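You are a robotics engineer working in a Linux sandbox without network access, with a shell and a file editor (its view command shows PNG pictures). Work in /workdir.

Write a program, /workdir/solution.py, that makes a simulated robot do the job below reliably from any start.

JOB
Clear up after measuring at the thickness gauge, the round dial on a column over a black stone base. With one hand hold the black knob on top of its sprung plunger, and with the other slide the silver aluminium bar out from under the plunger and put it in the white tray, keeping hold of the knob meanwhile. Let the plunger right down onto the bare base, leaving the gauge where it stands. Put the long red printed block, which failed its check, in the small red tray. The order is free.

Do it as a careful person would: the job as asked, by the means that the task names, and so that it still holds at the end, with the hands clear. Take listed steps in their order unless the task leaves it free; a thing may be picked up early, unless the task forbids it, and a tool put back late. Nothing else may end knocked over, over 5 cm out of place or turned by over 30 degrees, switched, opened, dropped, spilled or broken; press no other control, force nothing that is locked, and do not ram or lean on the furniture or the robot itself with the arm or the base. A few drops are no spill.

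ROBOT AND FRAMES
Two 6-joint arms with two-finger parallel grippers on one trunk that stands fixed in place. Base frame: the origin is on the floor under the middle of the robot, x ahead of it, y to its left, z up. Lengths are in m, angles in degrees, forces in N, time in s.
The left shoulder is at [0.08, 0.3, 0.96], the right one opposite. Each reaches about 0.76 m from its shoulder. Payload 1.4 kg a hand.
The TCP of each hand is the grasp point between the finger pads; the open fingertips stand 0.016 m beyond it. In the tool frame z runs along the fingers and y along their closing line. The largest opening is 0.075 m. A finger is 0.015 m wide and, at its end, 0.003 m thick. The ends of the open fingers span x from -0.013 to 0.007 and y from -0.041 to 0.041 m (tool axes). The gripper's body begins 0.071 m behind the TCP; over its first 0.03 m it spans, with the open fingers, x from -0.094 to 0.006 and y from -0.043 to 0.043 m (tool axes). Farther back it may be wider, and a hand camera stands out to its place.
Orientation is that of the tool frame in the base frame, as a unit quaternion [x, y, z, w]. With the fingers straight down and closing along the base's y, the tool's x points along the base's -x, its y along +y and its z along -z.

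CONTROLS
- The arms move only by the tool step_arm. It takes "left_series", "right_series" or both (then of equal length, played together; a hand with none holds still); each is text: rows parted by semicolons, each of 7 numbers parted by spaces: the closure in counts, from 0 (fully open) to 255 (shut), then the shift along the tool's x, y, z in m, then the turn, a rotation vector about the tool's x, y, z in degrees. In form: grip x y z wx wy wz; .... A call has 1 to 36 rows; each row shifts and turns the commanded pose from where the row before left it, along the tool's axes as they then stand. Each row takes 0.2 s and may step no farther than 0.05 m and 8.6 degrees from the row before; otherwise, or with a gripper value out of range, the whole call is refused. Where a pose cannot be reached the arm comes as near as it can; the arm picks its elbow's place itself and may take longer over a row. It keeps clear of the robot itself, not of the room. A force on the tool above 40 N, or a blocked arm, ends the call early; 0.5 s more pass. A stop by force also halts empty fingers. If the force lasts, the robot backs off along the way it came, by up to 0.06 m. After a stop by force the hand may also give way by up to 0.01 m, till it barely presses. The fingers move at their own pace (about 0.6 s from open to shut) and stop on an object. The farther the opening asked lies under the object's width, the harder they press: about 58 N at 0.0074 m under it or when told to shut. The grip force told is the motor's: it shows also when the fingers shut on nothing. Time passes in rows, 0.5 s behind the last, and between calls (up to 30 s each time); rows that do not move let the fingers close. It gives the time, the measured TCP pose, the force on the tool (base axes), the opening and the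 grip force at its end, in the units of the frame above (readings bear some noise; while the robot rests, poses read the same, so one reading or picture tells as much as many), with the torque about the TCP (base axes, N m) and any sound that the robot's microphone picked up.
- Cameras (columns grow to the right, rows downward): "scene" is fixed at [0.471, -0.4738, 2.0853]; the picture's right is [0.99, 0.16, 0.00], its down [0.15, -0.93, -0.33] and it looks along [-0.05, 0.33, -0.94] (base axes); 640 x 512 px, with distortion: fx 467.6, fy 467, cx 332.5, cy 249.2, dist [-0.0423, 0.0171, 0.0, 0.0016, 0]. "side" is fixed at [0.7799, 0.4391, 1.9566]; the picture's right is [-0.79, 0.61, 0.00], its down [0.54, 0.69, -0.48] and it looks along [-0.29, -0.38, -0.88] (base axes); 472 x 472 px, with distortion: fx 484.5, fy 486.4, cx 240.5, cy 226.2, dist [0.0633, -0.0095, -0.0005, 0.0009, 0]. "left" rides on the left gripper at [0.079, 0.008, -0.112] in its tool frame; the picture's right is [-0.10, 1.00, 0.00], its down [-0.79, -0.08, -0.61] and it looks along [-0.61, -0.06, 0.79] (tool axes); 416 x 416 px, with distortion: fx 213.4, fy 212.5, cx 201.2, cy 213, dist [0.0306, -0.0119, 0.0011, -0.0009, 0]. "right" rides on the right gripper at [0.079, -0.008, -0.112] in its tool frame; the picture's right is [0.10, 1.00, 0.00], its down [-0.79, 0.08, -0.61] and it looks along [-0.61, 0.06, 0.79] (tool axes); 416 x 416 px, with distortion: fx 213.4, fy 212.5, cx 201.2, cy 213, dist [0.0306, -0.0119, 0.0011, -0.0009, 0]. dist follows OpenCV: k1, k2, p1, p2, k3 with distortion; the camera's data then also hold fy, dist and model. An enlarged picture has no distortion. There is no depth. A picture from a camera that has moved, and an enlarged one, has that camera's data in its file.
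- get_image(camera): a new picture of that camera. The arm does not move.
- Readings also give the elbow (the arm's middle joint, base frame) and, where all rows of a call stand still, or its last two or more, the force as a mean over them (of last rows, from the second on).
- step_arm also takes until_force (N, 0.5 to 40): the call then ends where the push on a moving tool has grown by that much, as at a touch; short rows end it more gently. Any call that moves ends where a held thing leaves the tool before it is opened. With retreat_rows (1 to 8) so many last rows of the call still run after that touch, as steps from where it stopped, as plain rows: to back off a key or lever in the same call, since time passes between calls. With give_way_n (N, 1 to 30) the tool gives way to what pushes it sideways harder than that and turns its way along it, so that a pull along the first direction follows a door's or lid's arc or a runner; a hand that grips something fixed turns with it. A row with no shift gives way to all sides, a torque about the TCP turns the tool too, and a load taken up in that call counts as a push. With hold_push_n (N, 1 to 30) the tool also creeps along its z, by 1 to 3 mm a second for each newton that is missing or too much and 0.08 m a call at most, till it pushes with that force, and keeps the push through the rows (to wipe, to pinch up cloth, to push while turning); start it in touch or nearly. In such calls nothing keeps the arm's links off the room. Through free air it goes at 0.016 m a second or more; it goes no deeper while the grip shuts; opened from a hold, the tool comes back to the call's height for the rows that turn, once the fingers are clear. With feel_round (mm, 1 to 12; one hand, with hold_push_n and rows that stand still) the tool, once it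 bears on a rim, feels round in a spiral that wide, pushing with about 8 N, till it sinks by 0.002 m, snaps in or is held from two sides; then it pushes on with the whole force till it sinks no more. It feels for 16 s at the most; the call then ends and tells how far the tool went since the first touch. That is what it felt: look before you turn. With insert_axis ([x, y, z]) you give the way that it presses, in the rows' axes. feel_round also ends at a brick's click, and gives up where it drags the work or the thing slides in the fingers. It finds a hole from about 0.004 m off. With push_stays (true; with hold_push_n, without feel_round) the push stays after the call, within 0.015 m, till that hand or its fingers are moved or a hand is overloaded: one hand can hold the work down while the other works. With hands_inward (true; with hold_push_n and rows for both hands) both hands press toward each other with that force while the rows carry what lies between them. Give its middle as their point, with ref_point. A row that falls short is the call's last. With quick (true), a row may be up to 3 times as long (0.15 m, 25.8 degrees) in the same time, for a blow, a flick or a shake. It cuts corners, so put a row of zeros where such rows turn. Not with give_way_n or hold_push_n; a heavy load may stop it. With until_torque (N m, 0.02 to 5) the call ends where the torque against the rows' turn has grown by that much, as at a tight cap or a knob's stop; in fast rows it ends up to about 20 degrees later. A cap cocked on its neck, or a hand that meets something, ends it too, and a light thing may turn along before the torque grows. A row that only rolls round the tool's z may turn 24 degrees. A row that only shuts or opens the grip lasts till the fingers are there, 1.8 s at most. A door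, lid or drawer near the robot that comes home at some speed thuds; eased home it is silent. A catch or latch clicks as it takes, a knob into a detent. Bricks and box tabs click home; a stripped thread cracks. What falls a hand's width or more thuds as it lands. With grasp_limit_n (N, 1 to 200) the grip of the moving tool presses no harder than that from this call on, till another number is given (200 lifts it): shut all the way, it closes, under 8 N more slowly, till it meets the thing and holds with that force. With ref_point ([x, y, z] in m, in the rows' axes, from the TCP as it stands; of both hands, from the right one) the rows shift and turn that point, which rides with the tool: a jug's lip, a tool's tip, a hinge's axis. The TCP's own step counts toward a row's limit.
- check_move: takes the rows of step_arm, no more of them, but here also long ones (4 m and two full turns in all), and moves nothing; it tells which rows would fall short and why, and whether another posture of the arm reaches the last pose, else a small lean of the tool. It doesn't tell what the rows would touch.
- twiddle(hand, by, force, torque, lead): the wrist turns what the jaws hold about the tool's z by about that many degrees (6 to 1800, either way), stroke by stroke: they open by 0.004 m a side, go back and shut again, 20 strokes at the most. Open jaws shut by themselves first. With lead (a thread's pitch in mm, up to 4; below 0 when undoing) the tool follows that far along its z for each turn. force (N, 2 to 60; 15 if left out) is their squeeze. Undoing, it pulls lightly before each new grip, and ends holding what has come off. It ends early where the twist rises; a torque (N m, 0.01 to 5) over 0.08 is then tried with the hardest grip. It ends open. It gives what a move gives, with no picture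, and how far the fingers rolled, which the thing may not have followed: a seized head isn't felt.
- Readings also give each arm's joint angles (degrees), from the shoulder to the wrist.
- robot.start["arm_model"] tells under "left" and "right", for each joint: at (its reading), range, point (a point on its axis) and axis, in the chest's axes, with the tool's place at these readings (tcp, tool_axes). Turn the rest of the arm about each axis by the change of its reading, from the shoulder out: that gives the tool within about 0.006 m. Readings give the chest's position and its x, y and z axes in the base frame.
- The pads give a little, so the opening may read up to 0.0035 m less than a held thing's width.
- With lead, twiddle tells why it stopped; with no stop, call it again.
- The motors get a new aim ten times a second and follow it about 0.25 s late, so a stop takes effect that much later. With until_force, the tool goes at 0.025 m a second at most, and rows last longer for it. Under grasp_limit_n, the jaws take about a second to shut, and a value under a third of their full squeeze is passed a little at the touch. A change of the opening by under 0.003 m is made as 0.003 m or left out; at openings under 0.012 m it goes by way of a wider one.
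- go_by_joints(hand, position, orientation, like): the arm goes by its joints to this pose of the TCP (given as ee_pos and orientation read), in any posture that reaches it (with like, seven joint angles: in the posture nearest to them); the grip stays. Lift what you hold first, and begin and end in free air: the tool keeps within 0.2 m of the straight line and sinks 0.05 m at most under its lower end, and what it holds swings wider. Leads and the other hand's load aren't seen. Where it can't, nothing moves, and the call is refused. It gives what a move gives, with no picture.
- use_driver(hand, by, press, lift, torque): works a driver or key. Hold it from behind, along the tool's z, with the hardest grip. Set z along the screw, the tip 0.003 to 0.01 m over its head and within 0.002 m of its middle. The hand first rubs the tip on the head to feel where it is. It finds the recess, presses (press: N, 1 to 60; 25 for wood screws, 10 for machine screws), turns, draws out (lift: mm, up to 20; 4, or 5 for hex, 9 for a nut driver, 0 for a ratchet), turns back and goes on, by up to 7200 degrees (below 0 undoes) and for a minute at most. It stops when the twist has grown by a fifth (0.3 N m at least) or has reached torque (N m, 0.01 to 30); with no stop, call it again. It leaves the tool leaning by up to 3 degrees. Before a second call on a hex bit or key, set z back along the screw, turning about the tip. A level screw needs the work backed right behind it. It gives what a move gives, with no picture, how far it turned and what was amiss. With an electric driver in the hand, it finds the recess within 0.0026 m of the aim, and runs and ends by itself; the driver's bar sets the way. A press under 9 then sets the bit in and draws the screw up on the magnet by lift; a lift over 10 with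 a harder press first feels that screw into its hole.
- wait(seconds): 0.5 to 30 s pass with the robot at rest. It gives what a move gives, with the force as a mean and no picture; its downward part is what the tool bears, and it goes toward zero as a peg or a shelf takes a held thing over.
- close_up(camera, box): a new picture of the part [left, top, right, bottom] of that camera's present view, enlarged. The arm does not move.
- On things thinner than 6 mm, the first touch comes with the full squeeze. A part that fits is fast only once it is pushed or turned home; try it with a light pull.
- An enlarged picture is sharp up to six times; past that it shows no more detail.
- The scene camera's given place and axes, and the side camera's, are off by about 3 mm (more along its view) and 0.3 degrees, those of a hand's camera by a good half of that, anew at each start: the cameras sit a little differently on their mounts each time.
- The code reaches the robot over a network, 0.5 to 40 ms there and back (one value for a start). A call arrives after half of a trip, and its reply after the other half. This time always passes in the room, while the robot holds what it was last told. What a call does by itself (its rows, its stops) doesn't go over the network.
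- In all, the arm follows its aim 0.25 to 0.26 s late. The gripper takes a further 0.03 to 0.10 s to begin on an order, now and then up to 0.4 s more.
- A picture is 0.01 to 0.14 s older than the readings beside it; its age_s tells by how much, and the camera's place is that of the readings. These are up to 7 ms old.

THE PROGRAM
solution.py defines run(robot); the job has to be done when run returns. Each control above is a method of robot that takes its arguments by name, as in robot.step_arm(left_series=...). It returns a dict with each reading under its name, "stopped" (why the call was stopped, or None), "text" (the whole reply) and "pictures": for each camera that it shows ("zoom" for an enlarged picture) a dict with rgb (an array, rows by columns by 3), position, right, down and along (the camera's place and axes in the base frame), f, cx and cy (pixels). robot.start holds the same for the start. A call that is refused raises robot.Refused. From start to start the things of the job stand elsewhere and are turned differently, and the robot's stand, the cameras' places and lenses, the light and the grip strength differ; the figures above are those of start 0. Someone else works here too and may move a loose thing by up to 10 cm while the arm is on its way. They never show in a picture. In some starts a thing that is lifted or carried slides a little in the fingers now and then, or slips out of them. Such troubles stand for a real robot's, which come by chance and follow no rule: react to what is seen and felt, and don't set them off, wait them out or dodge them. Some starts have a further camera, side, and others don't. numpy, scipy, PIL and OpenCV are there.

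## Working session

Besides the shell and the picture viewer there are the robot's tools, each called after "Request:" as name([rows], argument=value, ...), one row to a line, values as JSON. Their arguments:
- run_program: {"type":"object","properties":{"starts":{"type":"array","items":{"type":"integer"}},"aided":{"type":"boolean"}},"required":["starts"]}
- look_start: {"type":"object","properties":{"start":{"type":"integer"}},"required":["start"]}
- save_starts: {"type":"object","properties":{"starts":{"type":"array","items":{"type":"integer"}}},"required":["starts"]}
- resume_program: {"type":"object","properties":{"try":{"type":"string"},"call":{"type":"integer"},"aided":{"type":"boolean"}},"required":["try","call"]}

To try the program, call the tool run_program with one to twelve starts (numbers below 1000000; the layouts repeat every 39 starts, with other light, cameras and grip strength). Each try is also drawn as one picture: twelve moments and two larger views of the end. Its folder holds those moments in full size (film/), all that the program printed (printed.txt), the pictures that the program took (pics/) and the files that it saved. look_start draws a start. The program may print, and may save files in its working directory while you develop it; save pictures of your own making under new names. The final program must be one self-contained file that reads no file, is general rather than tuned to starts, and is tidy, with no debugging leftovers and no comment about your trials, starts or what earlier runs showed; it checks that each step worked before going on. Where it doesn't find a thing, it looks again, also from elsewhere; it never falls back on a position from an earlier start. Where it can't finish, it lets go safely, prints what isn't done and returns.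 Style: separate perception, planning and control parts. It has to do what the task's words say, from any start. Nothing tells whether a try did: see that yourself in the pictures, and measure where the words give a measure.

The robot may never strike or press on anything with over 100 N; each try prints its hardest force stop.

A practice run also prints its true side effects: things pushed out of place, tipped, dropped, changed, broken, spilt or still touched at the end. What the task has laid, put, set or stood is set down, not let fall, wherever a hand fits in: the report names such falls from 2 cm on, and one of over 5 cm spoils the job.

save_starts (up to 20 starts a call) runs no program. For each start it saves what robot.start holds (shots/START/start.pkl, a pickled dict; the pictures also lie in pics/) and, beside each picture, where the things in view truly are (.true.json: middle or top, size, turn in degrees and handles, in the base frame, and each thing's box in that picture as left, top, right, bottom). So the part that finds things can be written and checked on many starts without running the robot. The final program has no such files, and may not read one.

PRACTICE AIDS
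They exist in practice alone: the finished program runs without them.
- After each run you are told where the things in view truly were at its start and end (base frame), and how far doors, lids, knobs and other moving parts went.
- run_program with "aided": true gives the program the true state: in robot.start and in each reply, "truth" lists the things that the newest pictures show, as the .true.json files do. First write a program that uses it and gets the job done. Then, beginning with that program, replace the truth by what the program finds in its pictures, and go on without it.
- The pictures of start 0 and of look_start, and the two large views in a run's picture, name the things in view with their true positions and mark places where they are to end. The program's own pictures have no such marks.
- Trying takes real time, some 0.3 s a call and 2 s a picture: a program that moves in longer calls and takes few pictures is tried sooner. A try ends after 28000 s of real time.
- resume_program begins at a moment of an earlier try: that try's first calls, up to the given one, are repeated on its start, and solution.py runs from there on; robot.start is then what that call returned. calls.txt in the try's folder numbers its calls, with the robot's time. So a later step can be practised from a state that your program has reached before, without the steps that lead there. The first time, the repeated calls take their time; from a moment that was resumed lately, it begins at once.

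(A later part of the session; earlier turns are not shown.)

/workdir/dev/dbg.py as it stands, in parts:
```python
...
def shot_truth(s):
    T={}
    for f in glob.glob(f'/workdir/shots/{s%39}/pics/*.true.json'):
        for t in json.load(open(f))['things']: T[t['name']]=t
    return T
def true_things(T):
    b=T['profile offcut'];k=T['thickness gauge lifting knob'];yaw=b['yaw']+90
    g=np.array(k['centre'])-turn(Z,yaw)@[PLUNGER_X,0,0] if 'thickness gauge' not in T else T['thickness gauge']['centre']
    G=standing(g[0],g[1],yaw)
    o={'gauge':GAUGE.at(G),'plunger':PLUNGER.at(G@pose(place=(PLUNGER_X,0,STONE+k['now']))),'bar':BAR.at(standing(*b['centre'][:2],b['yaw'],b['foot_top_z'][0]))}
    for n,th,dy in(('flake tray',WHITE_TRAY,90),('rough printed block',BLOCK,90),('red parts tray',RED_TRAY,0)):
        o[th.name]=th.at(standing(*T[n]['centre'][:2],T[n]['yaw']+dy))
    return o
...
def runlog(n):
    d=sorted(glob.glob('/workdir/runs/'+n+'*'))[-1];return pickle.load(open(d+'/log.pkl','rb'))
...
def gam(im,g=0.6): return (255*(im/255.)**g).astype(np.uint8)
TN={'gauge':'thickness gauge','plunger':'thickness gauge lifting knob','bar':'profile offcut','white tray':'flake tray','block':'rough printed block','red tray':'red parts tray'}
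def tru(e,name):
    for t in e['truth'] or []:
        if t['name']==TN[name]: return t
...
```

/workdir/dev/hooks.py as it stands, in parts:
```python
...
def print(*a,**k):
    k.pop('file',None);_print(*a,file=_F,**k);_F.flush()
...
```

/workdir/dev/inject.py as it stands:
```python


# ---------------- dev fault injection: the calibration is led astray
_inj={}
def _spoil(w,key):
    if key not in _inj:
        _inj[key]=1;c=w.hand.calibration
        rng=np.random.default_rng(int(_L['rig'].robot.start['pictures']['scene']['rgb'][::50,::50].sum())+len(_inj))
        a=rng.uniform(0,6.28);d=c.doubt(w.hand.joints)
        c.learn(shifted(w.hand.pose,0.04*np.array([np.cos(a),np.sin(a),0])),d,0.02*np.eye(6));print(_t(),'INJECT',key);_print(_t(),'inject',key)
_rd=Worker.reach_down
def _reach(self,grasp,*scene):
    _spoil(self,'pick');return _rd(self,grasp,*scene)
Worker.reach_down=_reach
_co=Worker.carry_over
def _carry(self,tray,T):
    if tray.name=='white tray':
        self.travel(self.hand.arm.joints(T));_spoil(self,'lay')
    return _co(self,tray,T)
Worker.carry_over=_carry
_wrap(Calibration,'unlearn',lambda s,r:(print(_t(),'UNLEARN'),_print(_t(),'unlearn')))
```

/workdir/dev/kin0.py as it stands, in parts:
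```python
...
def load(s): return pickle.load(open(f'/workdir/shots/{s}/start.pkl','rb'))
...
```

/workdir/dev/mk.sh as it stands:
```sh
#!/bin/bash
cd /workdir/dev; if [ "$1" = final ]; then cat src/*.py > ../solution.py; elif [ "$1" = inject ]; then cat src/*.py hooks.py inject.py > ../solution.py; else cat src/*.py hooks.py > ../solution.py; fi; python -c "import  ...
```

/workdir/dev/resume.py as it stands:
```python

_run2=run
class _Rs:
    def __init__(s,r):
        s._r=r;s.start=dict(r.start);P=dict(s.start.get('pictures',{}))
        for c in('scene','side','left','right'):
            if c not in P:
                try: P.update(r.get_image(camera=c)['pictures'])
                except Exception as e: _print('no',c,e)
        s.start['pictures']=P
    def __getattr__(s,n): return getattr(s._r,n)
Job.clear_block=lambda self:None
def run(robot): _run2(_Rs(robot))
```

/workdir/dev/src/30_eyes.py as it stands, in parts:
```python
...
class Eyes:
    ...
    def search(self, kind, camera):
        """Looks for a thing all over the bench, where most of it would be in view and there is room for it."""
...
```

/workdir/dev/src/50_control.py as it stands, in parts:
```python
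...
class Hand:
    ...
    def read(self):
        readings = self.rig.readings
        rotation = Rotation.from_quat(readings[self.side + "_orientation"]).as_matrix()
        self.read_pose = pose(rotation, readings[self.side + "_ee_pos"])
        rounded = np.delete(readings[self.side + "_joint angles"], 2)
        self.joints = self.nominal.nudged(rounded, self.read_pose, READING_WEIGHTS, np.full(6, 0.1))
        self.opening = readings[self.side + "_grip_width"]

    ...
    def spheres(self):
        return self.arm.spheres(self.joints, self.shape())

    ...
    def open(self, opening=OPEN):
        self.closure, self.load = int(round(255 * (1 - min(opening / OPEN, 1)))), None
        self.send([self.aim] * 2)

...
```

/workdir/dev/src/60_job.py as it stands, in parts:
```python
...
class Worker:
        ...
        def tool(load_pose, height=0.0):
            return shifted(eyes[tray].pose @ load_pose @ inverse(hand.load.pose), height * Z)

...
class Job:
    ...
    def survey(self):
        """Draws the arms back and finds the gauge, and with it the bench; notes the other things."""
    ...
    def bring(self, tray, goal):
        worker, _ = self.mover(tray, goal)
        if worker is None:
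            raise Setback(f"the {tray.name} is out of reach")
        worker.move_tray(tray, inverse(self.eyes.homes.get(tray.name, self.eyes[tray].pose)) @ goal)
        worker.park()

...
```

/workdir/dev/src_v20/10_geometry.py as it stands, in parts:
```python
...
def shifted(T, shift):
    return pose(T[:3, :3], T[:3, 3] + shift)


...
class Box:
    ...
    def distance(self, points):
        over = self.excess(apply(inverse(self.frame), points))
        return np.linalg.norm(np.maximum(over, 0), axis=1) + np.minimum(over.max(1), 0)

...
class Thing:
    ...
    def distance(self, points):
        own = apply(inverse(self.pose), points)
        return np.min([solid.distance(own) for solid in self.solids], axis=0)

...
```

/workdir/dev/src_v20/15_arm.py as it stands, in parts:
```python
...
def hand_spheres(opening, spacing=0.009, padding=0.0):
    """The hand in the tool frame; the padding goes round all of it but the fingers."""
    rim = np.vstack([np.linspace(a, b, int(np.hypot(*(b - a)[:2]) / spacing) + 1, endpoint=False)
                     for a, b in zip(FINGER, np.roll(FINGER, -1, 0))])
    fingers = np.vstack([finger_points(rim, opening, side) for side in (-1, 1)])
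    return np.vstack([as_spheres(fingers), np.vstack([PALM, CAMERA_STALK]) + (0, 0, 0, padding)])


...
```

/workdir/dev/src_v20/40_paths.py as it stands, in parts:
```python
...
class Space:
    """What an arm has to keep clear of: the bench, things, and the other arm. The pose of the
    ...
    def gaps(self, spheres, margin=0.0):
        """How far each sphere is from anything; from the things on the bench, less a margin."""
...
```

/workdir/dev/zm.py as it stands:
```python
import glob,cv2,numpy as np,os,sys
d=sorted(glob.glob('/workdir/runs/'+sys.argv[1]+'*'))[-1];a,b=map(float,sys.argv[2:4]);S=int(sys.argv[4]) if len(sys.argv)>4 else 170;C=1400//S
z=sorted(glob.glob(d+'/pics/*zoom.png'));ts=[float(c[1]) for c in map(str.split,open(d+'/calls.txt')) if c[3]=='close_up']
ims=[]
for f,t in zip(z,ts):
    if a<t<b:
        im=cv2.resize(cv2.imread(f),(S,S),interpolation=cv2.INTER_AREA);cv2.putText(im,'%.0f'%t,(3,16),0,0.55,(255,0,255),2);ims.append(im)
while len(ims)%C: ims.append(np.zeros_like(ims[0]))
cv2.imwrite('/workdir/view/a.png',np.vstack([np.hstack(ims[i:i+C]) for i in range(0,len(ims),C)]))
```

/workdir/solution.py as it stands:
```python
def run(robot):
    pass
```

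```bash
cd /workdir/dev; ./mk.sh final; export OMP_NUM_THREADS=1; cat > /tmp/f.py <<'E'
from dbg import *
L=runlog('039_start748')
T=true_things(shot_truth(748));tr=T['red tray'];print(tr.middle)
for side,t,post,q,way,sag,order,cl,F in L['follow']:
    if 140<t<182:
        A=Arm(side);g=[Space([tr],None).gaps(A.spheres(p,hand_spheres(OPEN))).min() for p in post]
        g2=[(tr.distance(s[:,:3])-s[:,3]).min() for s in (A.spheres(p,hand_spheres(OPEN)) for p in post)]
        print(side,t,len(post),'TCP',np.round(A.tool(q)[:3,3],3),'gap tray',np.round(g2,2),F)
E
PYTHONPATH=.:$PYTHONPATH python /tmp/f.py; python zm.py 039_start748 160 182 330
```

```text
2717 ../solution.py
[ 0.596 -0.72   0.873]
right 144.1 8 TCP [ 0.491 -0.118  1.023] gap tray [0.43 0.44 0.46 0.48 0.5  0.53 0.54 0.55] [-6.5, -2.5, -3.9]
right 148.8 7 TCP [0.49  0.063 1.013] gap tray [0.56 0.58 0.59 0.59 0.59 0.59 0.59] [-9.7, -8.0, -3.9]
right 162.2 23 TCP [ 0.448 -0.461  1.086] gap tray [0.59 0.59 0.59 0.59 0.59 0.59 0.59 0.59 0.59 0.56 0.53 0.5  0.47 0.44 0.41 0.39 0.37 0.36 0.34 0.33 0.31 0.3  0.3 ] [1.7, -1.0, 2.6]
right 166.6 9 TCP [ 0.548 -0.661  0.938] gap tray [0.28 0.26 0.22 0.19 0.15 0.11 0.08 0.06 0.05] [-8.1, 5.5, -1.6]
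right 176.9 7 TCP [ 0.502 -0.748  0.914] gap tray [0.04 0.04 0.04 0.03 0.03 0.03 0.03] [2.0, -3.0, 1.4]
right 180.8 5 TCP [ 0.551 -0.756  0.915] gap tray [0.03 0.02 0.01 0.02 0.02] [-7.4, 7.4, -0.6]
```

View /workdir/view/a.png

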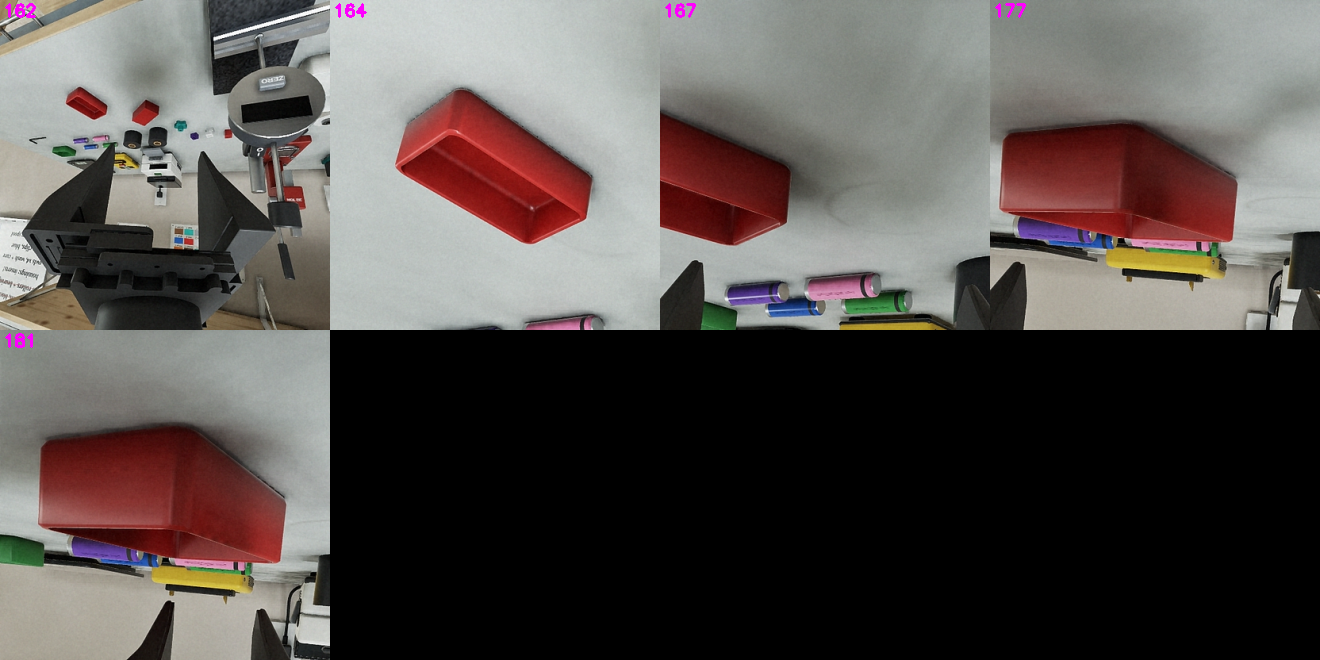

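```bash
cd /workdir; grep -E " 1(7[0-9]|9[0-9])\.[0-9] s" runs/039_start748/calls.txt | tr '\n' ';'; printf 'def run(robot):\n    pass\n' > solution.py
```

```text
162 174.7 s step_arm;163 176.9 s step_arm;164 176.9 s close_up;165 178.7 s step_arm;177 191.4 s step_arm;178 192.3 s step_arm;179 193.2 s step_arm;180 194.1 s step_arm;181 195.1 s step_arm;182 196.0 s step_arm;183 196.9 s step_arm;184 198.0 s step_arm;185 198.9 s step_arm;186 199.9 s step_arm;
```

Request:
resume_program(try="039_start748", call=164)

```text
start 748: the program ran to its end; ended at 177 s after 0 calls; force stops 0; side effects: none; picture: runs/041_start748/film.png
truly, at the start (base frame, m): thickness gauge lifting knob middle [0.497, -0.37, 1.087], slid to 0.0195 (shut 0.0, open 0.04); profile offcut middle [0.502, -0.36, 0.91], turned -90.0 degrees; flake tray middle [0.656, -0.219, 0.88], turned 177.0 degrees; rough printed block middle [0.665, -0.595, 0.872], turned -144.0 degrees; red parts tray middle [0.596, -0.72, 0.873], turned -164.0 degrees; assembly bench swatches drawer middle [0.646, 0.28, 0.745], slid to 0.0 (shut 0.0, open 0.33); flexible printed bumper middle [0.75, 0.32, 0.87]; flexible printed bumper middle [0.75, 0.22, 0.87]; thickness gauge zero button middle [0.48, -0.37, 1.003], slid to -0.0 (shut 0.0, open 0.003); thickness gauge middle [0.53, -0.37, 0.975], turned -90.0 degrees; spool rewinder crank middle [0.835, 0.287, 0.934], turned to 0.0 degrees (shut 0.0, open 360.0); printed housing middle [0.79, 0.1, 0.869], turned -90.0 degrees
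truly, at the end (base frame, m): thickness gauge lifting knob middle [0.497, -0.37, 1.087], slid to 0.0195 (shut 0.0, open 0.04); profile offcut middle [0.502, -0.36, 0.91], turned -90.0 degrees; flake tray middle [0.656, -0.219, 0.88], turned 177.0 degrees; rough printed block middle [0.665, -0.595, 0.872], turned -144.0 degrees; red parts tray middle [0.565, -0.782, 0.873], turned -162.0 degrees; assembly bench prints drawer middle [0.646, -0.82, 0.745], slid to 0.0 (shut 0.0, open 0.33); battery cell middle [0.765, -0.81, 0.869], turned -90.0 degrees; ribbon roll middle [0.78, -0.69, 0.881], turned -90.0 degrees; battery cell middle [0.765, -0.9, 0.869], turned -90.0 degrees; ribbon roll middle [0.78, -0.6, 0.881], turned -90.0 degrees; battery cell middle [0.82, -0.81, 0.869], turned -90.0 degrees; printed knob middle [0.75, -0.52, 0.871], turned -90.0 degrees; battery cell middle [0.82, -0.9, 0.869], turned -90.0 degrees; thickness gauge middle [0.53, -0.37, 0.975], turned -90.0 degrees; thickness gauge zero button middle [0.48, -0.37, 1.003], slid to -0.0 (shut 0.0, open 0.003); thickness gauge power switch middle [0.56, -0.37, 1.037], turned to -12.0 degrees (shut -12.0, open 12.0)
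truly, parts that move: thickness gauge lifting knob slides from 0 (shut) to 40 (open) mm: 19.5 at the start, 19.5 to 19.5 on the way, 19.5 at the end; assembly bench swatches drawer slides from 0 (shut) to 330 (open) mm: 0 at the start, 0 to 0 on the way, 0 at the end; thickness gauge zero button slides from 0 (shut) to 3 (open) mm: -0 at the start, -0 to -0 on the way, -0 at the end; spool rewinder crank turns from 0 (shut) to 360 (open) degrees: 0 at the start, 0 to 0 on the way, 0 at the end; thickness gauge power switch turns from -12 (shut) to 12 (open) degrees: -12 at the start, -12 to -12 on the way, -12 at the end; assembly bench fittings drawer slides from 0 (shut) to 330 (open) mm: 0 at the start, 0 to 0 on the way, 0 at the end; second printed roller bearing slides from 0 (shut) to 6 (open) mm: 0 at the start, 0 to 0 on the way, 0 at the end; first printed roller bearing slides from 0 (shut) to 6 (open) mm: 0 at the start, 0 to 0 on the way, 0 at the end
```

Request:
resume_program(try="039_start748", call=177)

```text
start 748: the program ran to its end; ended at 191 s after 0 calls; force stops 0; side effects: reject tray was pushed out of place; reject tray is still touched; picture: runs/042_start748/film.png
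truly, at the start (base frame, m): thickness gauge lifting knob middle [0.497, -0.37, 1.087], slid to 0.0195 (shut 0.0, open 0.04); profile offcut middle [0.502, -0.36, 0.91], turned -90.0 degrees; flake tray middle [0.656, -0.219, 0.88], turned 177.0 degrees; rough printed block middle [0.665, -0.595, 0.872], turned -144.0 degrees; red parts tray middle [0.596, -0.72, 0.873], turned -164.0 degrees; assembly bench swatches drawer middle [0.646, 0.28, 0.745], slid to 0.0 (shut 0.0, open 0.33); flexible printed bumper middle [0.75, 0.32, 0.87]; flexible printed bumper middle [0.75, 0.22, 0.87]; thickness gauge zero button middle [0.48, -0.37, 1.003], slid to -0.0 (shut 0.0, open 0.003); thickness gauge middle [0.53, -0.37, 0.975], turned -90.0 degrees; spool rewinder crank middle [0.835, 0.287, 0.934], turned to 0.0 degrees (shut 0.0, open 360.0); printed housing middle [0.79, 0.1, 0.869], turned -90.0 degrees
truly, at the end (base frame, m): thickness gauge lifting knob middle [0.497, -0.37, 1.087], slid to 0.0195 (shut 0.0, open 0.04); profile offcut middle [0.502, -0.36, 0.91], turned -90.0 degrees; flake tray middle [0.656, -0.219, 0.88], turned 177.0 degrees; rough printed block middle [0.665, -0.595, 0.872], turned -144.0 degrees; red parts tray middle [0.557, -0.792, 0.873], turned 170.0 degrees; assembly bench prints drawer middle [0.646, -0.82, 0.745], slid to 0.0 (shut 0.0, open 0.33); battery cell middle [0.765, -0.81, 0.869], turned -90.0 degrees; ribbon roll middle [0.78, -0.69, 0.881], turned -90.0 degrees; battery cell middle [0.765, -0.9, 0.869], turned -90.0 degrees; battery cell middle [0.82, -0.81, 0.869], turned -90.0 degrees; ribbon roll middle [0.78, -0.6, 0.881], turned -90.0 degrees; battery cell middle [0.82, -0.9, 0.869], turned -90.0 degrees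; printed knob middle [0.75, -0.52, 0.871], turned -90.0 degrees; hex key middle [0.74, -1.08, 0.862], turned -90.0 degrees; unfinished test cube middle [0.82, -0.49, 0.867], turned -72.0 degrees; thickness gauge middle [0.53, -0.37, 0.975], turned -90.0 degrees
truly, parts that move: thickness gauge lifting knob slides from 0 (shut) to 40 (open) mm: 19.5 at the start, 19.5 to 19.5 on the way, 19.5 at the end; assembly bench swatches drawer slides from 0 (shut) to 330 (open) mm: 0 at the start, 0 to 0 on the way, 0 at the end; thickness gauge zero button slides from 0 (shut) to 3 (open) mm: -0 at the start, -0 to -0 on the way, -0 at the end; spool rewinder crank turns from 0 (shut) to 360 (open) degrees: 0 at the start, 0 to 0 on the way, 0 at the end; assembly bench prints drawer slides from 0 (shut) to 330 (open) mm: 0 at the start, 0 to 0 on the way, 0 at the end; thickness gauge power switch turns from -12 (shut) to 12 (open) degrees: -12 at the start, -12 to -12 on the way, -12 at the end
```

```bash
cd /workdir/dev; ./mk.sh final; export OMP_NUM_THREADS=1; cat > /tmp/f.py <<'E'
from dbg import *
import re
for f in sorted(glob.glob('/workdir/runs/*/log.pkl')):
    L=pickle.load(open(f,'rb'));txt=open(f.replace('.pkl','.txt')).read() if os.path.exists(f.replace('.pkl','.txt')) else ''
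    for name in ('red tray','white tray','block'):
        first=None;prev=None;out=[]
        for e in L['fits']:
            t=tru(e,name) if e.get('truth') else None
            if not t: continue
            c=np.array(t['centre'])
            if prev is not None and np.linalg.norm((c-prev[0])[:2])>0.02 and abs(c[2]-prev[0][2])<0.002 and not any(x[7]==255 and prev[1]-1<=x[1]<=e['t'] and np.linalg.norm(Arm(x[0]).tool(x[3])[:3,3]-c)<0.09 for x in L['follow']):
                out.append((round(e['t']),np.round(c-prev[0],3)[:2].tolist(),round(t['yaw']-prev[2])))
            prev=(c,e['t'],t['yaw'])
        if out: print(f.split('/')[3],name,out,'moved by me' if re.search('move_tray . '+name,txt) else '',flush=True)
E
PYTHONPATH=.:$PYTHONPATH python /tmp/f.py
```

```text
2717 ../solution.py
010_start0 block [(20, [0.003, -0.052], 2)] 
010_start3 red tray [(18, [0.041, -0.036], 1), (18, [0.016, -0.015], 1)] 
011_start118 block [(113, [0.042, -0.073], 333)] 
013_start201 block [(26, [0.005, -0.058], 1), (29, [0.002, -0.034], 0)] 
013_start206 block [(20, [0.041, -0.046], 1)] 
014_start155 block [(19, [-0.011, 0.028], 2)] 
014_start199 block [(19, [0.045, -0.029], 0), (22, [0.025, -0.016], 2)] 
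014_start202 red tray [(221, [-0.065, -0.183], -41), (232, [0.041, 0.306], -293), (289, [-0.067, -0.183], -40)] 
014_start202 block [(221, [-0.067, -0.185], -41), (232, [0.043, 0.309], 67), (289, [-0.069, -0.185], -40), (325, [0.075, 0.186], 40)] 
014_start227 red tray [(153, [0.022, -0.015], 13)] 
014_start227 block [(153, [0.022, -0.017], 16)] 
015_start241 block [(22, [-0.063, -0.006], 0), (22, [-0.02, -0.002], 1)] 
015_start253 block [(18, [-0.055, 0.001], 0), (21, [-0.041, 0.0], -1)] 
015_start256 block [(21, [0.032, -0.05], -3)] 
016_start302 block [(18, [0.06, 0.011], 1), (18, [0.02, 0.004], 0)] 
017_start299 block [(18, [0.027, -0.053], -1), (132, [-0.049, -0.028], 5)] 
017_start302 white tray [(229, [-0.032, 0.049], 2)] 
017_start302 block [(38, [0.043, -0.107], 150)] 
018_start391 block [(19, [-0.06, 0.012], -1)] 
018_start393 block [(20, [-0.006, -0.059], 0)] 
018_start397 block [(26, [-0.032, 0.019], 1)] 
018_start422 block [(67, [0.059, -0.004], 1)] 
018_start427 block [(19, [-0.042, -0.048], 3), (19, [-0.016, -0.017], 0)] 
018_start428 block [(19, [0.01, 0.059], 0)] 
019_start397 block [(28, [-0.05, 0.036], 0), (28, [-0.024, 0.017], 1)] 
019_start436 red tray [(43, [-0.062, -0.025], 0)] 
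024_start470 block [(20, [0.031, 0.05], 0)] 
024_start473 red tray [(24, [0.02, -0.07], -1)] 
024_start477 block [(21, [-0.066, 0.05], -9)] 
025_start508 block [(20, [0.053, -0.002], 0)] 
025_start512 red tray [(21, [0.025, -0.048], 0)] 
025_start521 block [(20, [-0.048, -0.035], 0), (23, [-0.016, -0.012], -1)] 
026_start498 block [(20, [0.017, -0.062], 4)] 
027_start537 block [(21, [0.05, 0.002], -1)] 
029_start498 white tray [(310, [-0.027, 0.0], -1)] moved by me
030_start517 white tray [(98, [0.02, 0.052], 1)] moved by me
032_start595 white tray [(93, [0.047, 0.028], 0)] moved by me
035_start592 white tray [(173, [0.001, 0.081], 0)] moved by me
038_start824 white tray [(293, [0.006, 0.021], 4)] 
039_start743 red tray [(122, [-0.044, 0.032], 1)] 
039_start748 red tray [(167, [-0.027, -0.053], 2)] moved by me
```

```bash
cd /workdir/dev; export OMP_NUM_THREADS=1; cat > /tmp/f.py <<'E'
from dbg import *
import re
for n in ('030_start517','032_start595','035_start592'):
    L=runlog(n);last=None;print(n,[l.strip() for l in open(f'/workdir/runs/{n}/log.txt') if 'move_tray' in l or 'take l white' in l or 'take r white' in l])
    for k,e in enumerate(L['fits']):
        t=tru(e,'white tray')
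        if t:
            c=np.round(t['centre'],3).tolist()[:2]+[round(t['yaw'])]
            if c!=last: print('  ',e['t'],c)
            last=c
    print(open(f'/workdir/runs/{n}/calls.txt').read().split('\n')[-2])
E
PYTHONPATH=.:$PYTHONPATH python /tmp/f.py
```

```text
030_start517 ['51.0 move_tray r white tray']
   5.2 [0.774, -0.243, -105]
   98.3 [0.794, -0.191, -104]
   101.2 [0.799, -0.179, -104]
98 323.0 s step_arm
032_start595 ['58.2 move_tray r white tray']
   5.2 [0.774, -0.243, -105]
   93.2 [0.821, -0.215, -105]
103 266.8 s step_arm
035_start592 ['31.0 move_tray r red tray', '126.2 move_tray r white tray', '181.5 move_tray r white tray', '233.5 take r white tray']
   8.6 [0.656, -0.219, 177]
   172.8 [0.657, -0.138, 177]
   244.4 [0.634, -0.121, -173]
266 396.3 s step_arm
```

```bash
cd /workdir; printf 'def run(robot):\n    pass\n' > solution.py
```

```text
(no output)
```

Request:
resume_program(try="035_start592", call=266)

```text
start 592: the program ran to its end; ended at 396 s after 0 calls; force stops 0; side effects: none; picture: runs/043_start592/film.png
truly, at the start (base frame, m): thickness gauge lifting knob middle [0.497, -0.37, 1.087], slid to 0.0195 (shut 0.0, open 0.04); profile offcut middle [0.502, -0.36, 0.91], turned -90.0 degrees; flake tray middle [0.656, -0.219, 0.88], turned 177.0 degrees; rough printed block middle [0.665, -0.595, 0.872], turned -144.0 degrees; red parts tray middle [0.596, -0.72, 0.873], turned -164.0 degrees; assembly bench swatches drawer middle [0.646, 0.28, 0.745], slid to 0.0 (shut 0.0, open 0.33); flexible printed bumper middle [0.75, 0.32, 0.87]; flexible printed bumper middle [0.75, 0.22, 0.87]; thickness gauge zero button middle [0.48, -0.37, 1.003], slid to -0.0 (shut 0.0, open 0.003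); thickness gauge middle [0.53, -0.37, 0.975], turned -90.0 degrees; printed housing middle [0.79, 0.1, 0.869], turned -90.0 degrees; spool rewinder crank middle [0.835, 0.287, 0.934], turned to 0.0 degrees (shut 0.0, open 360.0)
truly, at the end (base frame, m): thickness gauge lifting knob middle [0.497, -0.37, 1.067], slid to -0.0 (shut 0.0, open 0.04); profile offcut middle [0.638, -0.122, 0.874], turned -47.0 degrees; flake tray middle [0.634, -0.121, 0.88], turned -173.0 degrees; rough printed block middle [0.568, -0.704, 0.876], turned -94.0 degrees; red parts tray middle [0.569, -0.706, 0.873], turned 172.0 degrees; thickness gauge zero button middle [0.48, -0.37, 1.003], slid to -0.0 (shut 0.0, open 0.003); thickness gauge middle [0.53, -0.37, 0.975], turned -90.0 degrees; thickness gauge power switch middle [0.56, -0.37, 1.037], turned to -12.0 degrees (shut -12.0, open 12.0)
truly, parts that move: thickness gauge lifting knob slides from 0 (shut) to 40 (open) mm: 19.5 at the start, -0 to 32.8 on the way, -0 at the end; assembly bench swatches drawer slides from 0 (shut) to 330 (open) mm: 0 at the start, 0 to 0 on the way, 0 at the end; thickness gauge zero button slides from 0 (shut) to 3 (open) mm: -0 at the start, -0 to -0 on the way, -0 at the end; spool rewinder crank turns from 0 (shut) to 360 (open) degrees: 0 at the start, 0 to 0 on the way, 0 at the end; thickness gauge power switch turns from -12 (shut) to 12 (open) degrees: -12 at the start, -12 to -12 on the way, -12 at the end; assembly bench fittings drawer slides from 0 (shut) to 330 (open) mm: 0 at the start, 0 to 0 on the way, 0 at the end; assembly bench prints drawer slides from 0 (shut) to 330 (open) mm: 0 at the start, 0 to 0 on the way, 0 at the end; second printed roller bearing slides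 from 0 (shut) to 6 (open) mm: 0 at the start, 0 to 0 on the way, 0 at the end
```

```bash
cd /workdir; grep -E " 26[0-9]\.[0-9] s" runs/039_start748/calls.txt | tr '\n' ';'; tail -1 runs/038_start823/calls.txt
```

```text
238 261.2 s step_arm;239 261.2 s close_up;240 262.2 s close_up;241 265.5 s step_arm;242 267.6 s step_arm;301 400.6 s step_arm
```

Request:
resume_program(try="039_start748", call=242)

```text
start 748: the program ran to its end; ended at 267 s after 0 calls; force stops 0; side effects: reject tray was pushed out of place; picture: runs/044_start748/film.png
truly, at the start (base frame, m): thickness gauge lifting knob middle [0.497, -0.37, 1.087], slid to 0.0195 (shut 0.0, open 0.04); profile offcut middle [0.502, -0.36, 0.91], turned -90.0 degrees; flake tray middle [0.656, -0.219, 0.88], turned 177.0 degrees; rough printed block middle [0.665, -0.595, 0.872], turned -144.0 degrees; red parts tray middle [0.596, -0.72, 0.873], turned -164.0 degrees; assembly bench swatches drawer middle [0.646, 0.28, 0.745], slid to 0.0 (shut 0.0, open 0.33); flexible printed bumper middle [0.75, 0.32, 0.87]; flexible printed bumper middle [0.75, 0.22, 0.87]; thickness gauge zero button middle [0.48, -0.37, 1.003], slid to -0.0 (shut 0.0, open 0.003); thickness gauge middle [0.53, -0.37, 0.975], turned -90.0 degrees; spool rewinder crank middle [0.835, 0.287, 0.934], turned to 0.0 degrees (shut 0.0, open 360.0); printed housing middle [0.79, 0.1, 0.869], turned -90.0 degrees
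truly, at the end (base frame, m): thickness gauge lifting knob middle [0.497, -0.37, 1.087], slid to 0.0195 (shut 0.0, open 0.04); profile offcut middle [0.502, -0.36, 0.91], turned -90.0 degrees; flake tray middle [0.656, -0.219, 0.88], turned 177.0 degrees; rough printed block middle [0.542, -0.757, 0.876], turned -95.0 degrees; red parts tray middle [0.542, -0.76, 0.873], turned 176.0 degrees; assembly bench prints drawer middle [0.646, -0.82, 0.745], slid to 0.0 (shut 0.0, open 0.33); battery cell middle [0.765, -0.81, 0.869], turned -90.0 degrees; ribbon roll middle [0.78, -0.69, 0.881], turned -90.0 degrees; ribbon roll middle [0.78, -0.6, 0.881], turned -90.0 degrees; battery cell middle [0.765, -0.9, 0.869], turned -90.0 degrees; printed knob middle [0.75, -0.52, 0.871], turned -90.0 degrees; battery cell middle [0.82, -0.81, 0.869], turned -90.0 degrees; thickness gauge middle [0.53, -0.37, 0.975], turned -90.0 degrees; thickness gauge zero button middle [0.48, -0.37, 1.003], slid to -0.0 (shut 0.0, open 0.003); battery cell middle [0.82, -0.9, 0.869], turned -90.0 degrees; thickness gauge power switch middle [0.56, -0.37, 1.037], turned to -12.0 degrees (shut -12.0, open 12.0)
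truly, parts that move: thickness gauge lifting knob slides from 0 (shut) to 40 (open) mm: 19.5 at the start, 19.5 to 19.5 on the way, 19.5 at the end; assembly bench swatches drawer slides from 0 (shut) to 330 (open) mm: 0 at the start, 0 to 0 on the way, 0 at the end; thickness gauge zero button slides from 0 (shut) to 3 (open) mm: -0 at the start, -0 to -0 on the way, -0 at the end; spool rewinder crank turns from 0 (shut) to 360 (open) degrees: 0 at the start, 0 to 0 on the way, 0 at the end; thickness gauge power switch turns from -12 (shut) to 12 (open) degrees: -12 at the start, -12 to -12 on the way, -12 at the end; assembly bench prints drawer slides from 0 (shut) to 330 (open) mm: 0 at the start, 0 to 0 on the way, 0 at the end
```

Request:
resume_program(try="038_start823", call=301)

```text
start 823: the program ran to its end; ended at 401 s after 0 calls; force stops 0; side effects: flake tray was pushed out of place; picture: runs/045_start823/film.png
truly, at the start (base frame, m): thickness gauge lifting knob middle [0.547, -0.32, 1.087], slid to 0.0195 (shut 0.0, open 0.04); profile offcut middle [0.552, -0.31, 0.91], turned -90.0 degrees; flake tray middle [0.699, -0.152, 0.88], turned -23.0 degrees; rough printed block middle [0.622, -0.587, 0.872], turned 72.0 degrees; red parts tray middle [0.621, -0.712, 0.873], turned 180.0 degrees; thickness gauge zero button middle [0.53, -0.32, 1.003], slid to -0.0 (shut 0.0, open 0.003); thickness gauge middle [0.58, -0.32, 0.975], turned -90.0 degrees; assembly bench swatches drawer middle [0.696, 0.33, 0.745], slid to 0.0 (shut 0.0, open 0.33); thickness gauge power switch middle [0.61, -0.32, 1.037], turned to -12.0 degrees (shut -12.0, open 12.0); flexible printed bumper middle [0.8, 0.27, 0.87];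 flexible printed bumper middle [0.8, 0.37, 0.87]; assembly bench fittings drawer middle [0.696, -0.22, 0.745], slid to 0.0 (shut 0.0, open 0.33)
truly, at the end (base frame, m): thickness gauge lifting knob middle [0.547, -0.32, 1.067], slid to -0.0 (shut 0.0, open 0.04); profile offcut middle [0.63, -0.177, 0.874], turned -79.0 degrees; flake tray middle [0.624, -0.176, 0.88], turned -28.0 degrees; rough printed block middle [0.613, -0.713, 0.876], turned 87.0 degrees; red parts tray middle [0.614, -0.712, 0.873], turned 177.0 degrees; thickness gauge zero button middle [0.53, -0.32, 1.003], slid to -0.0 (shut 0.0, open 0.003); thickness gauge middle [0.58, -0.32, 0.975], turned -90.0 degrees; thickness gauge power switch middle [0.61, -0.32, 1.037], turned to -12.0 degrees (shut -12.0, open 12.0)
truly, parts that move: thickness gauge lifting knob slides from 0 (shut) to 40 (open) mm: 19.5 at the start, -0 to 33 on the way, -0 at the end; thickness gauge zero button slides from 0 (shut) to 3 (open) mm: -0 at the start, -0 to -0 on the way, -0 at the end; assembly bench swatches drawer slides from 0 (shut) to 330 (open) mm: 0 at the start, 0 to 0 on the way, 0 at the end; thickness gauge power switch turns from -12 (shut) to 12 (open) degrees: -12 at the start, -12 to -12 on the way, -12 at the end; assembly bench fittings drawer slides from 0 (shut) to 330 (open) mm: 0 at the start, 0 to 0 on the way, 0 at the end; assembly bench prints drawer slides from 0 (shut) to 330 (open) mm: 0 at the start, 0 to 0 on the way, 0 at the end; second printed roller bearing slides from 0 (shut) to 6 (open) mm: 0 at the start, 0 to 0 on the way, 0 at the end; first printed roller bearing slides from 0 (shut) to 6 (open) mm: 0 at the start, 0 to 0 on the way, 0 at the end
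```

```bash
cd /workdir/dev; sed -n 1,60p ../runs/024_start473/log.txt | cut -c1-150 | grep -v examine | head -40; awk '$2>=18 && $2<=45' ../runs/024_start473/calls.txt | tr '\n' ';'; ./mk.sh; cat resume.py >> ../solution.py; cat >> ../solution.py <<'E'

def _work(self):
    self.survey()
    T=self.eyes[RED_TRAY].pose
    self.bring(RED_TRAY, shifted(T, -0.015*X))
Job.work=_work
E
```

```text
   4.3 locate r gauge
   4.3 park r 
   5.2 put r block,red tray
   5.2 trace r block
   5.2 locate r block
   5.2 pick r block,red tray
   5.2 locate r red tray
   5.2    plan choose_grasp w40 o75 hp[160.  50.] x0
  21.2    open r [] 75.1 0.1
  21.2 view r block
  23.8   mount right 0.78 [ 0.7  0.2 -1.4]
  23.8   look#19 r block 1 [0.79] [291] corr [-2.5  2.1 -5. ] [1.4 1.8 0.4] own [ 0.2 -0.  -0.1]
  23.8    plan choose_grasp w40 o75 hp[160.  50.] x0
inject {'block': (array([ 0.0199, -0.0083,  0.    ]), 6.522377807082009), 'white tray': (array([0.0403, 0.0045, 0.    ]), -6.239148099044778), '_': No
  23.8 INJECT block (array([ 0.0199, -0.0083,  0.    ]), 6.522377807082009)
  23.8 reach_down r block
  25.9    open r ['75.0'] 75.1 0.0
  31.4   look#20 r block 1 [0.65] [234] corr [13.3 -7.8 -0.3] [-1.  -0.9  3.1] own [-0.9  0.5 -1.9]
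  31.4 align r block
  41.8    creep r 6 len 38 off [5.4 3.7 3.4 2.3 1.6 1.3] F [7.6, -2.4, 1.0]
  41.8   look#21 r block 1 [0.79] [385] corr [ 5.9 -2.2  1.9] [-0.5  1.6  0.3] own [-0.9  0.1 -0.4]
  46.2    creep r 1 len 8 off [0.7] F [8.1, -2.3, 1.3]
  46.2   look#22 r block 1 [0.73] [407] corr [-0.1 -0.3 -0.1] [0.1 0.5 0.1] own [-0.2  0.1 -0.3]
  46.2 descend r 
  47.9    creep r 1 len 6 off [1.5] F [5.8, -0.6, 0.3]
  49.9    settle r 1 [-0.4 -0.1 -4.4] -> [-0.4  0.3 -2.9] 1.0
  49.9    creep r 2 len 6 off [1.6 1.2] F [5.5, -1.7, 0.5]
  51.2    creep r 1 len 8 off [0.1] F [5.2, -1.5, 1.5]
  52.1    creep r 1 len 4 off [0.4] F [4.7, -0.8, 0.6]
  52.1 take r block
  54.2    grip r (40,) 39.2 34.4
  54.2 depart r 
  57.1 lay r red tray
  57.1 carry_over r red tray
  65.9    load 0.85/112 [ 1.5 -0.1  0.2] 0.6
  65.9   look#23 r red tray 0 [0.3] [245] corr [0. 0. 0.] [0. 0. 0.] own [ 0.6 -1.8  0.9]
  68.8    load 0.88/111 [ 0.2 -0.  -0.2] 0.1
  68.8   look#24 r red tray 0 [0.48] [236] corr [0. 0. 0.] [0. 0. 0.] own [ 0.8 -2.2  1.4]
  68.8 SETBACK the red tray is not where it was
  81.2 recover l 
23 21.2 s step_arm;24 23.8 s step_arm;25 23.8 s close_up;26 23.9 s close_up;27 25.9 s step_arm;28 31.4 s step_arm;29 31.5 s close_up;30 33.7 s step_arm;31 35.2 s step_arm;32 36.5 s step_arm;33 37.8 s step_arm;34 38.9 s step_arm;35 41.8 s step_arm;36 41.8 s close_up;2837 ../solution.py
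```

Request:
resume_program(try="024_start473", call=26)

```text
start 473: the program ran to its end; ended at 71 s after 48 calls; force stops 0; side effects: none; picture: runs/046_start473/film.png
truly, at the start (base frame, m): thickness gauge lifting knob middle [0.497, 0.08, 1.087], slid to 0.0195 (shut 0.0, open 0.04); profile offcut middle [0.502, 0.09, 0.91], turned -90.0 degrees; flake tray middle [0.563, 0.304, 0.88], turned 153.0 degrees; rough printed block middle [0.566, -0.276, 0.872], turned 180.0 degrees; red parts tray middle [0.483, -0.324, 0.873], turned 174.0 degrees; thickness gauge middle [0.53, 0.08, 0.975], turned -90.0 degrees; assembly bench prints drawer middle [0.646, -0.37, 0.745], slid to 0.0 (shut 0.0, open 0.33); assembly bench fittings drawer middle [0.646, 0.18, 0.745], slid to 0.0 (shut 0.0, open 0.33); thickness gauge power switch middle [0.56, 0.08, 1.037], turned to -12.0 degrees (shut -12.0, open 12.0); printed gear middle [0.76, 0.37, 0.869], turned -90.0 degrees; battery cell middle [0.765, -0.36, 0.869], turned -90.0 degrees; ribbon roll middle [0.78, -0.24, 0.881], turned -90.0 degrees; printed bracket middle [0.75, 0.12, 0.877], turned -90.0 degrees; first printed roller bearing middle [0.79, 0.28, 0.879], slid to 0.0 (shut 0.0, open 0.006); printed roller middle [0.79, 0.28, 0.868], turned -90.0 degrees; battery cell middle [0.765, -0.45, 0.869], turned -90.0 degrees
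truly, at the end (base frame, m): thickness gauge lifting knob middle [0.497, 0.08, 1.087], slid to 0.0195 (shut 0.0, open 0.04); profile offcut middle [0.502, 0.09, 0.91], turned -90.0 degrees; flake tray middle [0.563, 0.304, 0.88], turned 153.0 degrees; rough printed block middle [0.566, -0.276, 0.872], turned 180.0 degrees; red parts tray middle [0.491, -0.399, 0.873], turned 173.0 degrees; thickness gauge zero button middle [0.48, 0.08, 1.003], slid to -0.0 (shut 0.0, open 0.003); thickness gauge middle [0.53, 0.08, 0.975], turned -90.0 degrees; thickness gauge power switch middle [0.56, 0.08, 1.037], turned to -12.0 degrees (shut -12.0, open 12.0); assembly bench prints drawer middle [0.646, -0.37, 0.745], slid to 0.0 (shut 0.0, open 0.33)
truly, parts that move: thickness gauge lifting knob slides from 0 (shut) to 40 (open) mm: 19.5 at the start, 19.5 to 19.5 on the way, 19.5 at the end; assembly bench prints drawer slides from 0 (shut) to 330 (open) mm: 0 at the start, 0 to 0 on the way, 0 at the end; assembly bench fittings drawer slides from 0 (shut) to 330 (open) mm: 0 at the start, 0 to 0 on the way, 0 at the end; thickness gauge power switch turns from -12 (shut) to 12 (open) degrees: -12 at the start, -12 to -12 on the way, -12 at the end; first printed roller bearing slides from 0 (shut) to 6 (open) mm: 0 at the start, 0 to 0 on the way, 0 at the end; thickness gauge zero button slides from 0 (shut) to 3 (open) mm: -0 at the start, -0 to -0 on the way, -0 at the end
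```

```bash
cd /workdir; sed -i 's/self.bring(RED_TRAY, shifted(T, -0.015\*X))/self.bring(RED_TRAY, shifted(swivel(T[:3,3],-23)@T, -0.015*X))/' solution.py; tail -5 solution.py
```

```text
def _work(self):
    self.survey()
    T=self.eyes[RED_TRAY].pose
    self.bring(RED_TRAY, shifted(swivel(T[:3,3],-23)@T, -0.015*X))
Job.work=_work
```

Request:
resume_program(try="024_start473", call=26)

```text
start 473: the program ran to its end; ended at 77 s after 55 calls; force stops 0; side effects: reject tray was pushed out of place; picture: runs/047_start473/film.png
truly, at the start (base frame, m): thickness gauge lifting knob middle [0.497, 0.08, 1.087], slid to 0.0195 (shut 0.0, open 0.04); profile offcut middle [0.502, 0.09, 0.91], turned -90.0 degrees; flake tray middle [0.563, 0.304, 0.88], turned 153.0 degrees; rough printed block middle [0.566, -0.276, 0.872], turned 180.0 degrees; red parts tray middle [0.483, -0.324, 0.873], turned 174.0 degrees; thickness gauge middle [0.53, 0.08, 0.975], turned -90.0 degrees; assembly bench prints drawer middle [0.646, -0.37, 0.745], slid to 0.0 (shut 0.0, open 0.33); assembly bench fittings drawer middle [0.646, 0.18, 0.745], slid to 0.0 (shut 0.0, open 0.33); thickness gauge power switch middle [0.56, 0.08, 1.037], turned to -12.0 degrees (shut -12.0, open 12.0); printed gear middle [0.76, 0.37, 0.869], turned -90.0 degrees; battery cell middle [0.765, -0.36, 0.869], turned -90.0 degrees; ribbon roll middle [0.78, -0.24, 0.881], turned -90.0 degrees; printed bracket middle [0.75, 0.12, 0.877], turned -90.0 degrees; first printed roller bearing middle [0.79, 0.28, 0.879], slid to 0.0 (shut 0.0, open 0.006); printed roller middle [0.79, 0.28, 0.868], turned -90.0 degrees; battery cell middle [0.765, -0.45, 0.869], turned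 -90.0 degrees
truly, at the end (base frame, m): thickness gauge lifting knob middle [0.497, 0.08, 1.087], slid to 0.0195 (shut 0.0, open 0.04); profile offcut middle [0.502, 0.09, 0.91], turned -90.0 degrees; flake tray middle [0.563, 0.304, 0.88], turned 153.0 degrees; rough printed block middle [0.566, -0.276, 0.872], turned 180.0 degrees; red parts tray middle [0.489, -0.404, 0.873], turned 150.0 degrees; thickness gauge zero button middle [0.48, 0.08, 1.003], slid to -0.0 (shut 0.0, open 0.003); thickness gauge middle [0.53, 0.08, 0.975], turned -90.0 degrees; thickness gauge power switch middle [0.56, 0.08, 1.037], turned to -12.0 degrees (shut -12.0, open 12.0); assembly bench prints drawer middle [0.646, -0.37, 0.745], slid to 0.0 (shut 0.0, open 0.33)
truly, parts that move: thickness gauge lifting knob slides from 0 (shut) to 40 (open) mm: 19.5 at the start, 19.5 to 19.5 on the way, 19.5 at the end; assembly bench prints drawer slides from 0 (shut) to 330 (open) mm: 0 at the start, 0 to 0 on the way, 0 at the end; assembly bench fittings drawer slides from 0 (shut) to 330 (open) mm: 0 at the start, 0 to 0 on the way, 0 at the end; thickness gauge power switch turns from -12 (shut) to 12 (open) degrees: -12 at the start, -12 to -12 on the way, -12 at the end; first printed roller bearing slides from 0 (shut) to 6 (open) mm: 0 at the start, 0 to 0 on the way, 0 at the end; thickness gauge zero button slides from 0 (shut) to 3 (open) mm: -0 at the start, -0 to -0 on the way, -0 at the end
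```

```bash
cd /workdir; sed -i 's/self.bring(RED_TRAY, shifted(swivel(T\[:3,3\],-23)@T, -0.015\*X))/self.bring(RED_TRAY, shifted(swivel(T[:3,3],-23)@T, np.array([-0.03,0.07,0])))/' solution.py; tail -3 solution.py
```

```text
    T=self.eyes[RED_TRAY].pose
    self.bring(RED_TRAY, shifted(swivel(T[:3,3],-23)@T, np.array([-0.03,0.07,0])))
Job.work=_work
```

Request:
resume_program(try="024_start473", call=26)

```text
start 473: the program ran to its end; ended at 126 s after 100 calls; force stops 0; side effects: none; picture: runs/048_start473/film.png
truly, at the start (base frame, m): thickness gauge lifting knob middle [0.497, 0.08, 1.087], slid to 0.0195 (shut 0.0, open 0.04); profile offcut middle [0.502, 0.09, 0.91], turned -90.0 degrees; flake tray middle [0.563, 0.304, 0.88], turned 153.0 degrees; rough printed block middle [0.566, -0.276, 0.872], turned 180.0 degrees; red parts tray middle [0.483, -0.324, 0.873], turned 174.0 degrees; thickness gauge middle [0.53, 0.08, 0.975], turned -90.0 degrees; assembly bench prints drawer middle [0.646, -0.37, 0.745], slid to 0.0 (shut 0.0, open 0.33); assembly bench fittings drawer middle [0.646, 0.18, 0.745], slid to 0.0 (shut 0.0, open 0.33); thickness gauge power switch middle [0.56, 0.08, 1.037], turned to -12.0 degrees (shut -12.0, open 12.0); printed gear middle [0.76, 0.37, 0.869], turned -90.0 degrees; battery cell middle [0.765, -0.36, 0.869], turned -90.0 degrees; ribbon roll middle [0.78, -0.24, 0.881], turned -90.0 degrees; printed bracket middle [0.75, 0.12, 0.877], turned -90.0 degrees; first printed roller bearing middle [0.79, 0.28, 0.879], slid to 0.0 (shut 0.0, open 0.006); printed roller middle [0.79, 0.28, 0.868], turned -90.0 degrees; battery cell middle [0.765, -0.45, 0.869], turned -90.0 degrees
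truly, at the end (base frame, m): thickness gauge lifting knob middle [0.497, 0.08, 1.087], slid to 0.0195 (shut 0.0, open 0.04); profile offcut middle [0.502, 0.09, 0.91], turned -90.0 degrees; flake tray middle [0.563, 0.304, 0.88], turned 153.0 degrees; rough printed block middle [0.566, -0.276, 0.872], turned 180.0 degrees; red parts tray middle [0.504, -0.402, 0.873], turned 172.0 degrees; thickness gauge zero button middle [0.48, 0.08, 1.003], slid to -0.0 (shut 0.0, open 0.003); thickness gauge middle [0.53, 0.08, 0.975], turned -90.0 degrees; thickness gauge power switch middle [0.56, 0.08, 1.037], turned to -12.0 degrees (shut -12.0, open 12.0); assembly bench prints drawer middle [0.646, -0.37, 0.745], slid to 0.0 (shut 0.0, open 0.33)
truly, parts that move: thickness gauge lifting knob slides from 0 (shut) to 40 (open) mm: 19.5 at the start, 19.5 to 19.5 on the way, 19.5 at the end; assembly bench prints drawer slides from 0 (shut) to 330 (open) mm: 0 at the start, 0 to 0 on the way, 0 at the end; assembly bench fittings drawer slides from 0 (shut) to 330 (open) mm: 0 at the start, 0 to 0 on the way, 0 at the end; thickness gauge power switch turns from -12 (shut) to 12 (open) degrees: -12 at the start, -12 to -12 on the way, -12 at the end; first printed roller bearing slides from 0 (shut) to 6 (open) mm: 0 at the start, 0 to 0 on the way, 0 at the end; thickness gauge zero button slides from 0 (shut) to 3 (open) mm: -0 at the start, -0 to -0 on the way, -0 at the end
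```

```bash
cd /workdir; echo 'Job.put_back=lambda *a:None' >> solution.py
```

```text
(no output)
```

Request:
resume_program(try="024_start473", call=26)

```text
start 473: the program ran to its end; ended at 81 s after 61 calls; force stops 0; side effects: none; picture: runs/049_start473/film.png
truly, at the start (base frame, m): thickness gauge lifting knob middle [0.497, 0.08, 1.087], slid to 0.0195 (shut 0.0, open 0.04); profile offcut middle [0.502, 0.09, 0.91], turned -90.0 degrees; flake tray middle [0.563, 0.304, 0.88], turned 153.0 degrees; rough printed block middle [0.566, -0.276, 0.872], turned 180.0 degrees; red parts tray middle [0.483, -0.324, 0.873], turned 174.0 degrees; thickness gauge middle [0.53, 0.08, 0.975], turned -90.0 degrees; assembly bench prints drawer middle [0.646, -0.37, 0.745], slid to 0.0 (shut 0.0, open 0.33); assembly bench fittings drawer middle [0.646, 0.18, 0.745], slid to 0.0 (shut 0.0, open 0.33); thickness gauge power switch middle [0.56, 0.08, 1.037], turned to -12.0 degrees (shut -12.0, open 12.0); printed gear middle [0.76, 0.37, 0.869], turned -90.0 degrees; battery cell middle [0.765, -0.36, 0.869], turned -90.0 degrees; ribbon roll middle [0.78, -0.24, 0.881], turned -90.0 degrees; printed bracket middle [0.75, 0.12, 0.877], turned -90.0 degrees; first printed roller bearing middle [0.79, 0.28, 0.879], slid to 0.0 (shut 0.0, open 0.006); printed roller middle [0.79, 0.28, 0.868], turned -90.0 degrees; battery cell middle [0.765, -0.45, 0.869], turned -90.0 degrees
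truly, at the end (base frame, m): thickness gauge lifting knob middle [0.497, 0.08, 1.087], slid to 0.0195 (shut 0.0, open 0.04); profile offcut middle [0.502, 0.09, 0.91], turned -90.0 degrees; flake tray middle [0.563, 0.304, 0.88], turned 153.0 degrees; rough printed block middle [0.566, -0.276, 0.872], turned 180.0 degrees; red parts tray middle [0.476, -0.333, 0.873], turned 150.0 degrees; thickness gauge zero button middle [0.48, 0.08, 1.003], slid to -0.0 (shut 0.0, open 0.003); thickness gauge middle [0.53, 0.08, 0.975], turned -90.0 degrees; thickness gauge power switch middle [0.56, 0.08, 1.037], turned to -12.0 degrees (shut -12.0, open 12.0); assembly bench prints drawer middle [0.646, -0.37, 0.745], slid to 0.0 (shut 0.0, open 0.33)
truly, parts that move: thickness gauge lifting knob slides from 0 (shut) to 40 (open) mm: 19.5 at the start, 19.5 to 19.5 on the way, 19.5 at the end; assembly bench prints drawer slides from 0 (shut) to 330 (open) mm: 0 at the start, 0 to 0 on the way, 0 at the end; assembly bench fittings drawer slides from 0 (shut) to 330 (open) mm: 0 at the start, 0 to 0 on the way, 0 at the end; thickness gauge power switch turns from -12 (shut) to 12 (open) degrees: -12 at the start, -12 to -12 on the way, -12 at the end; first printed roller bearing slides from 0 (shut) to 6 (open) mm: 0 at the start, 0 to 0 on the way, 0 at the end; thickness gauge zero button slides from 0 (shut) to 3 (open) mm: -0 at the start, -0 to -0 on the way, -0 at the end
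```

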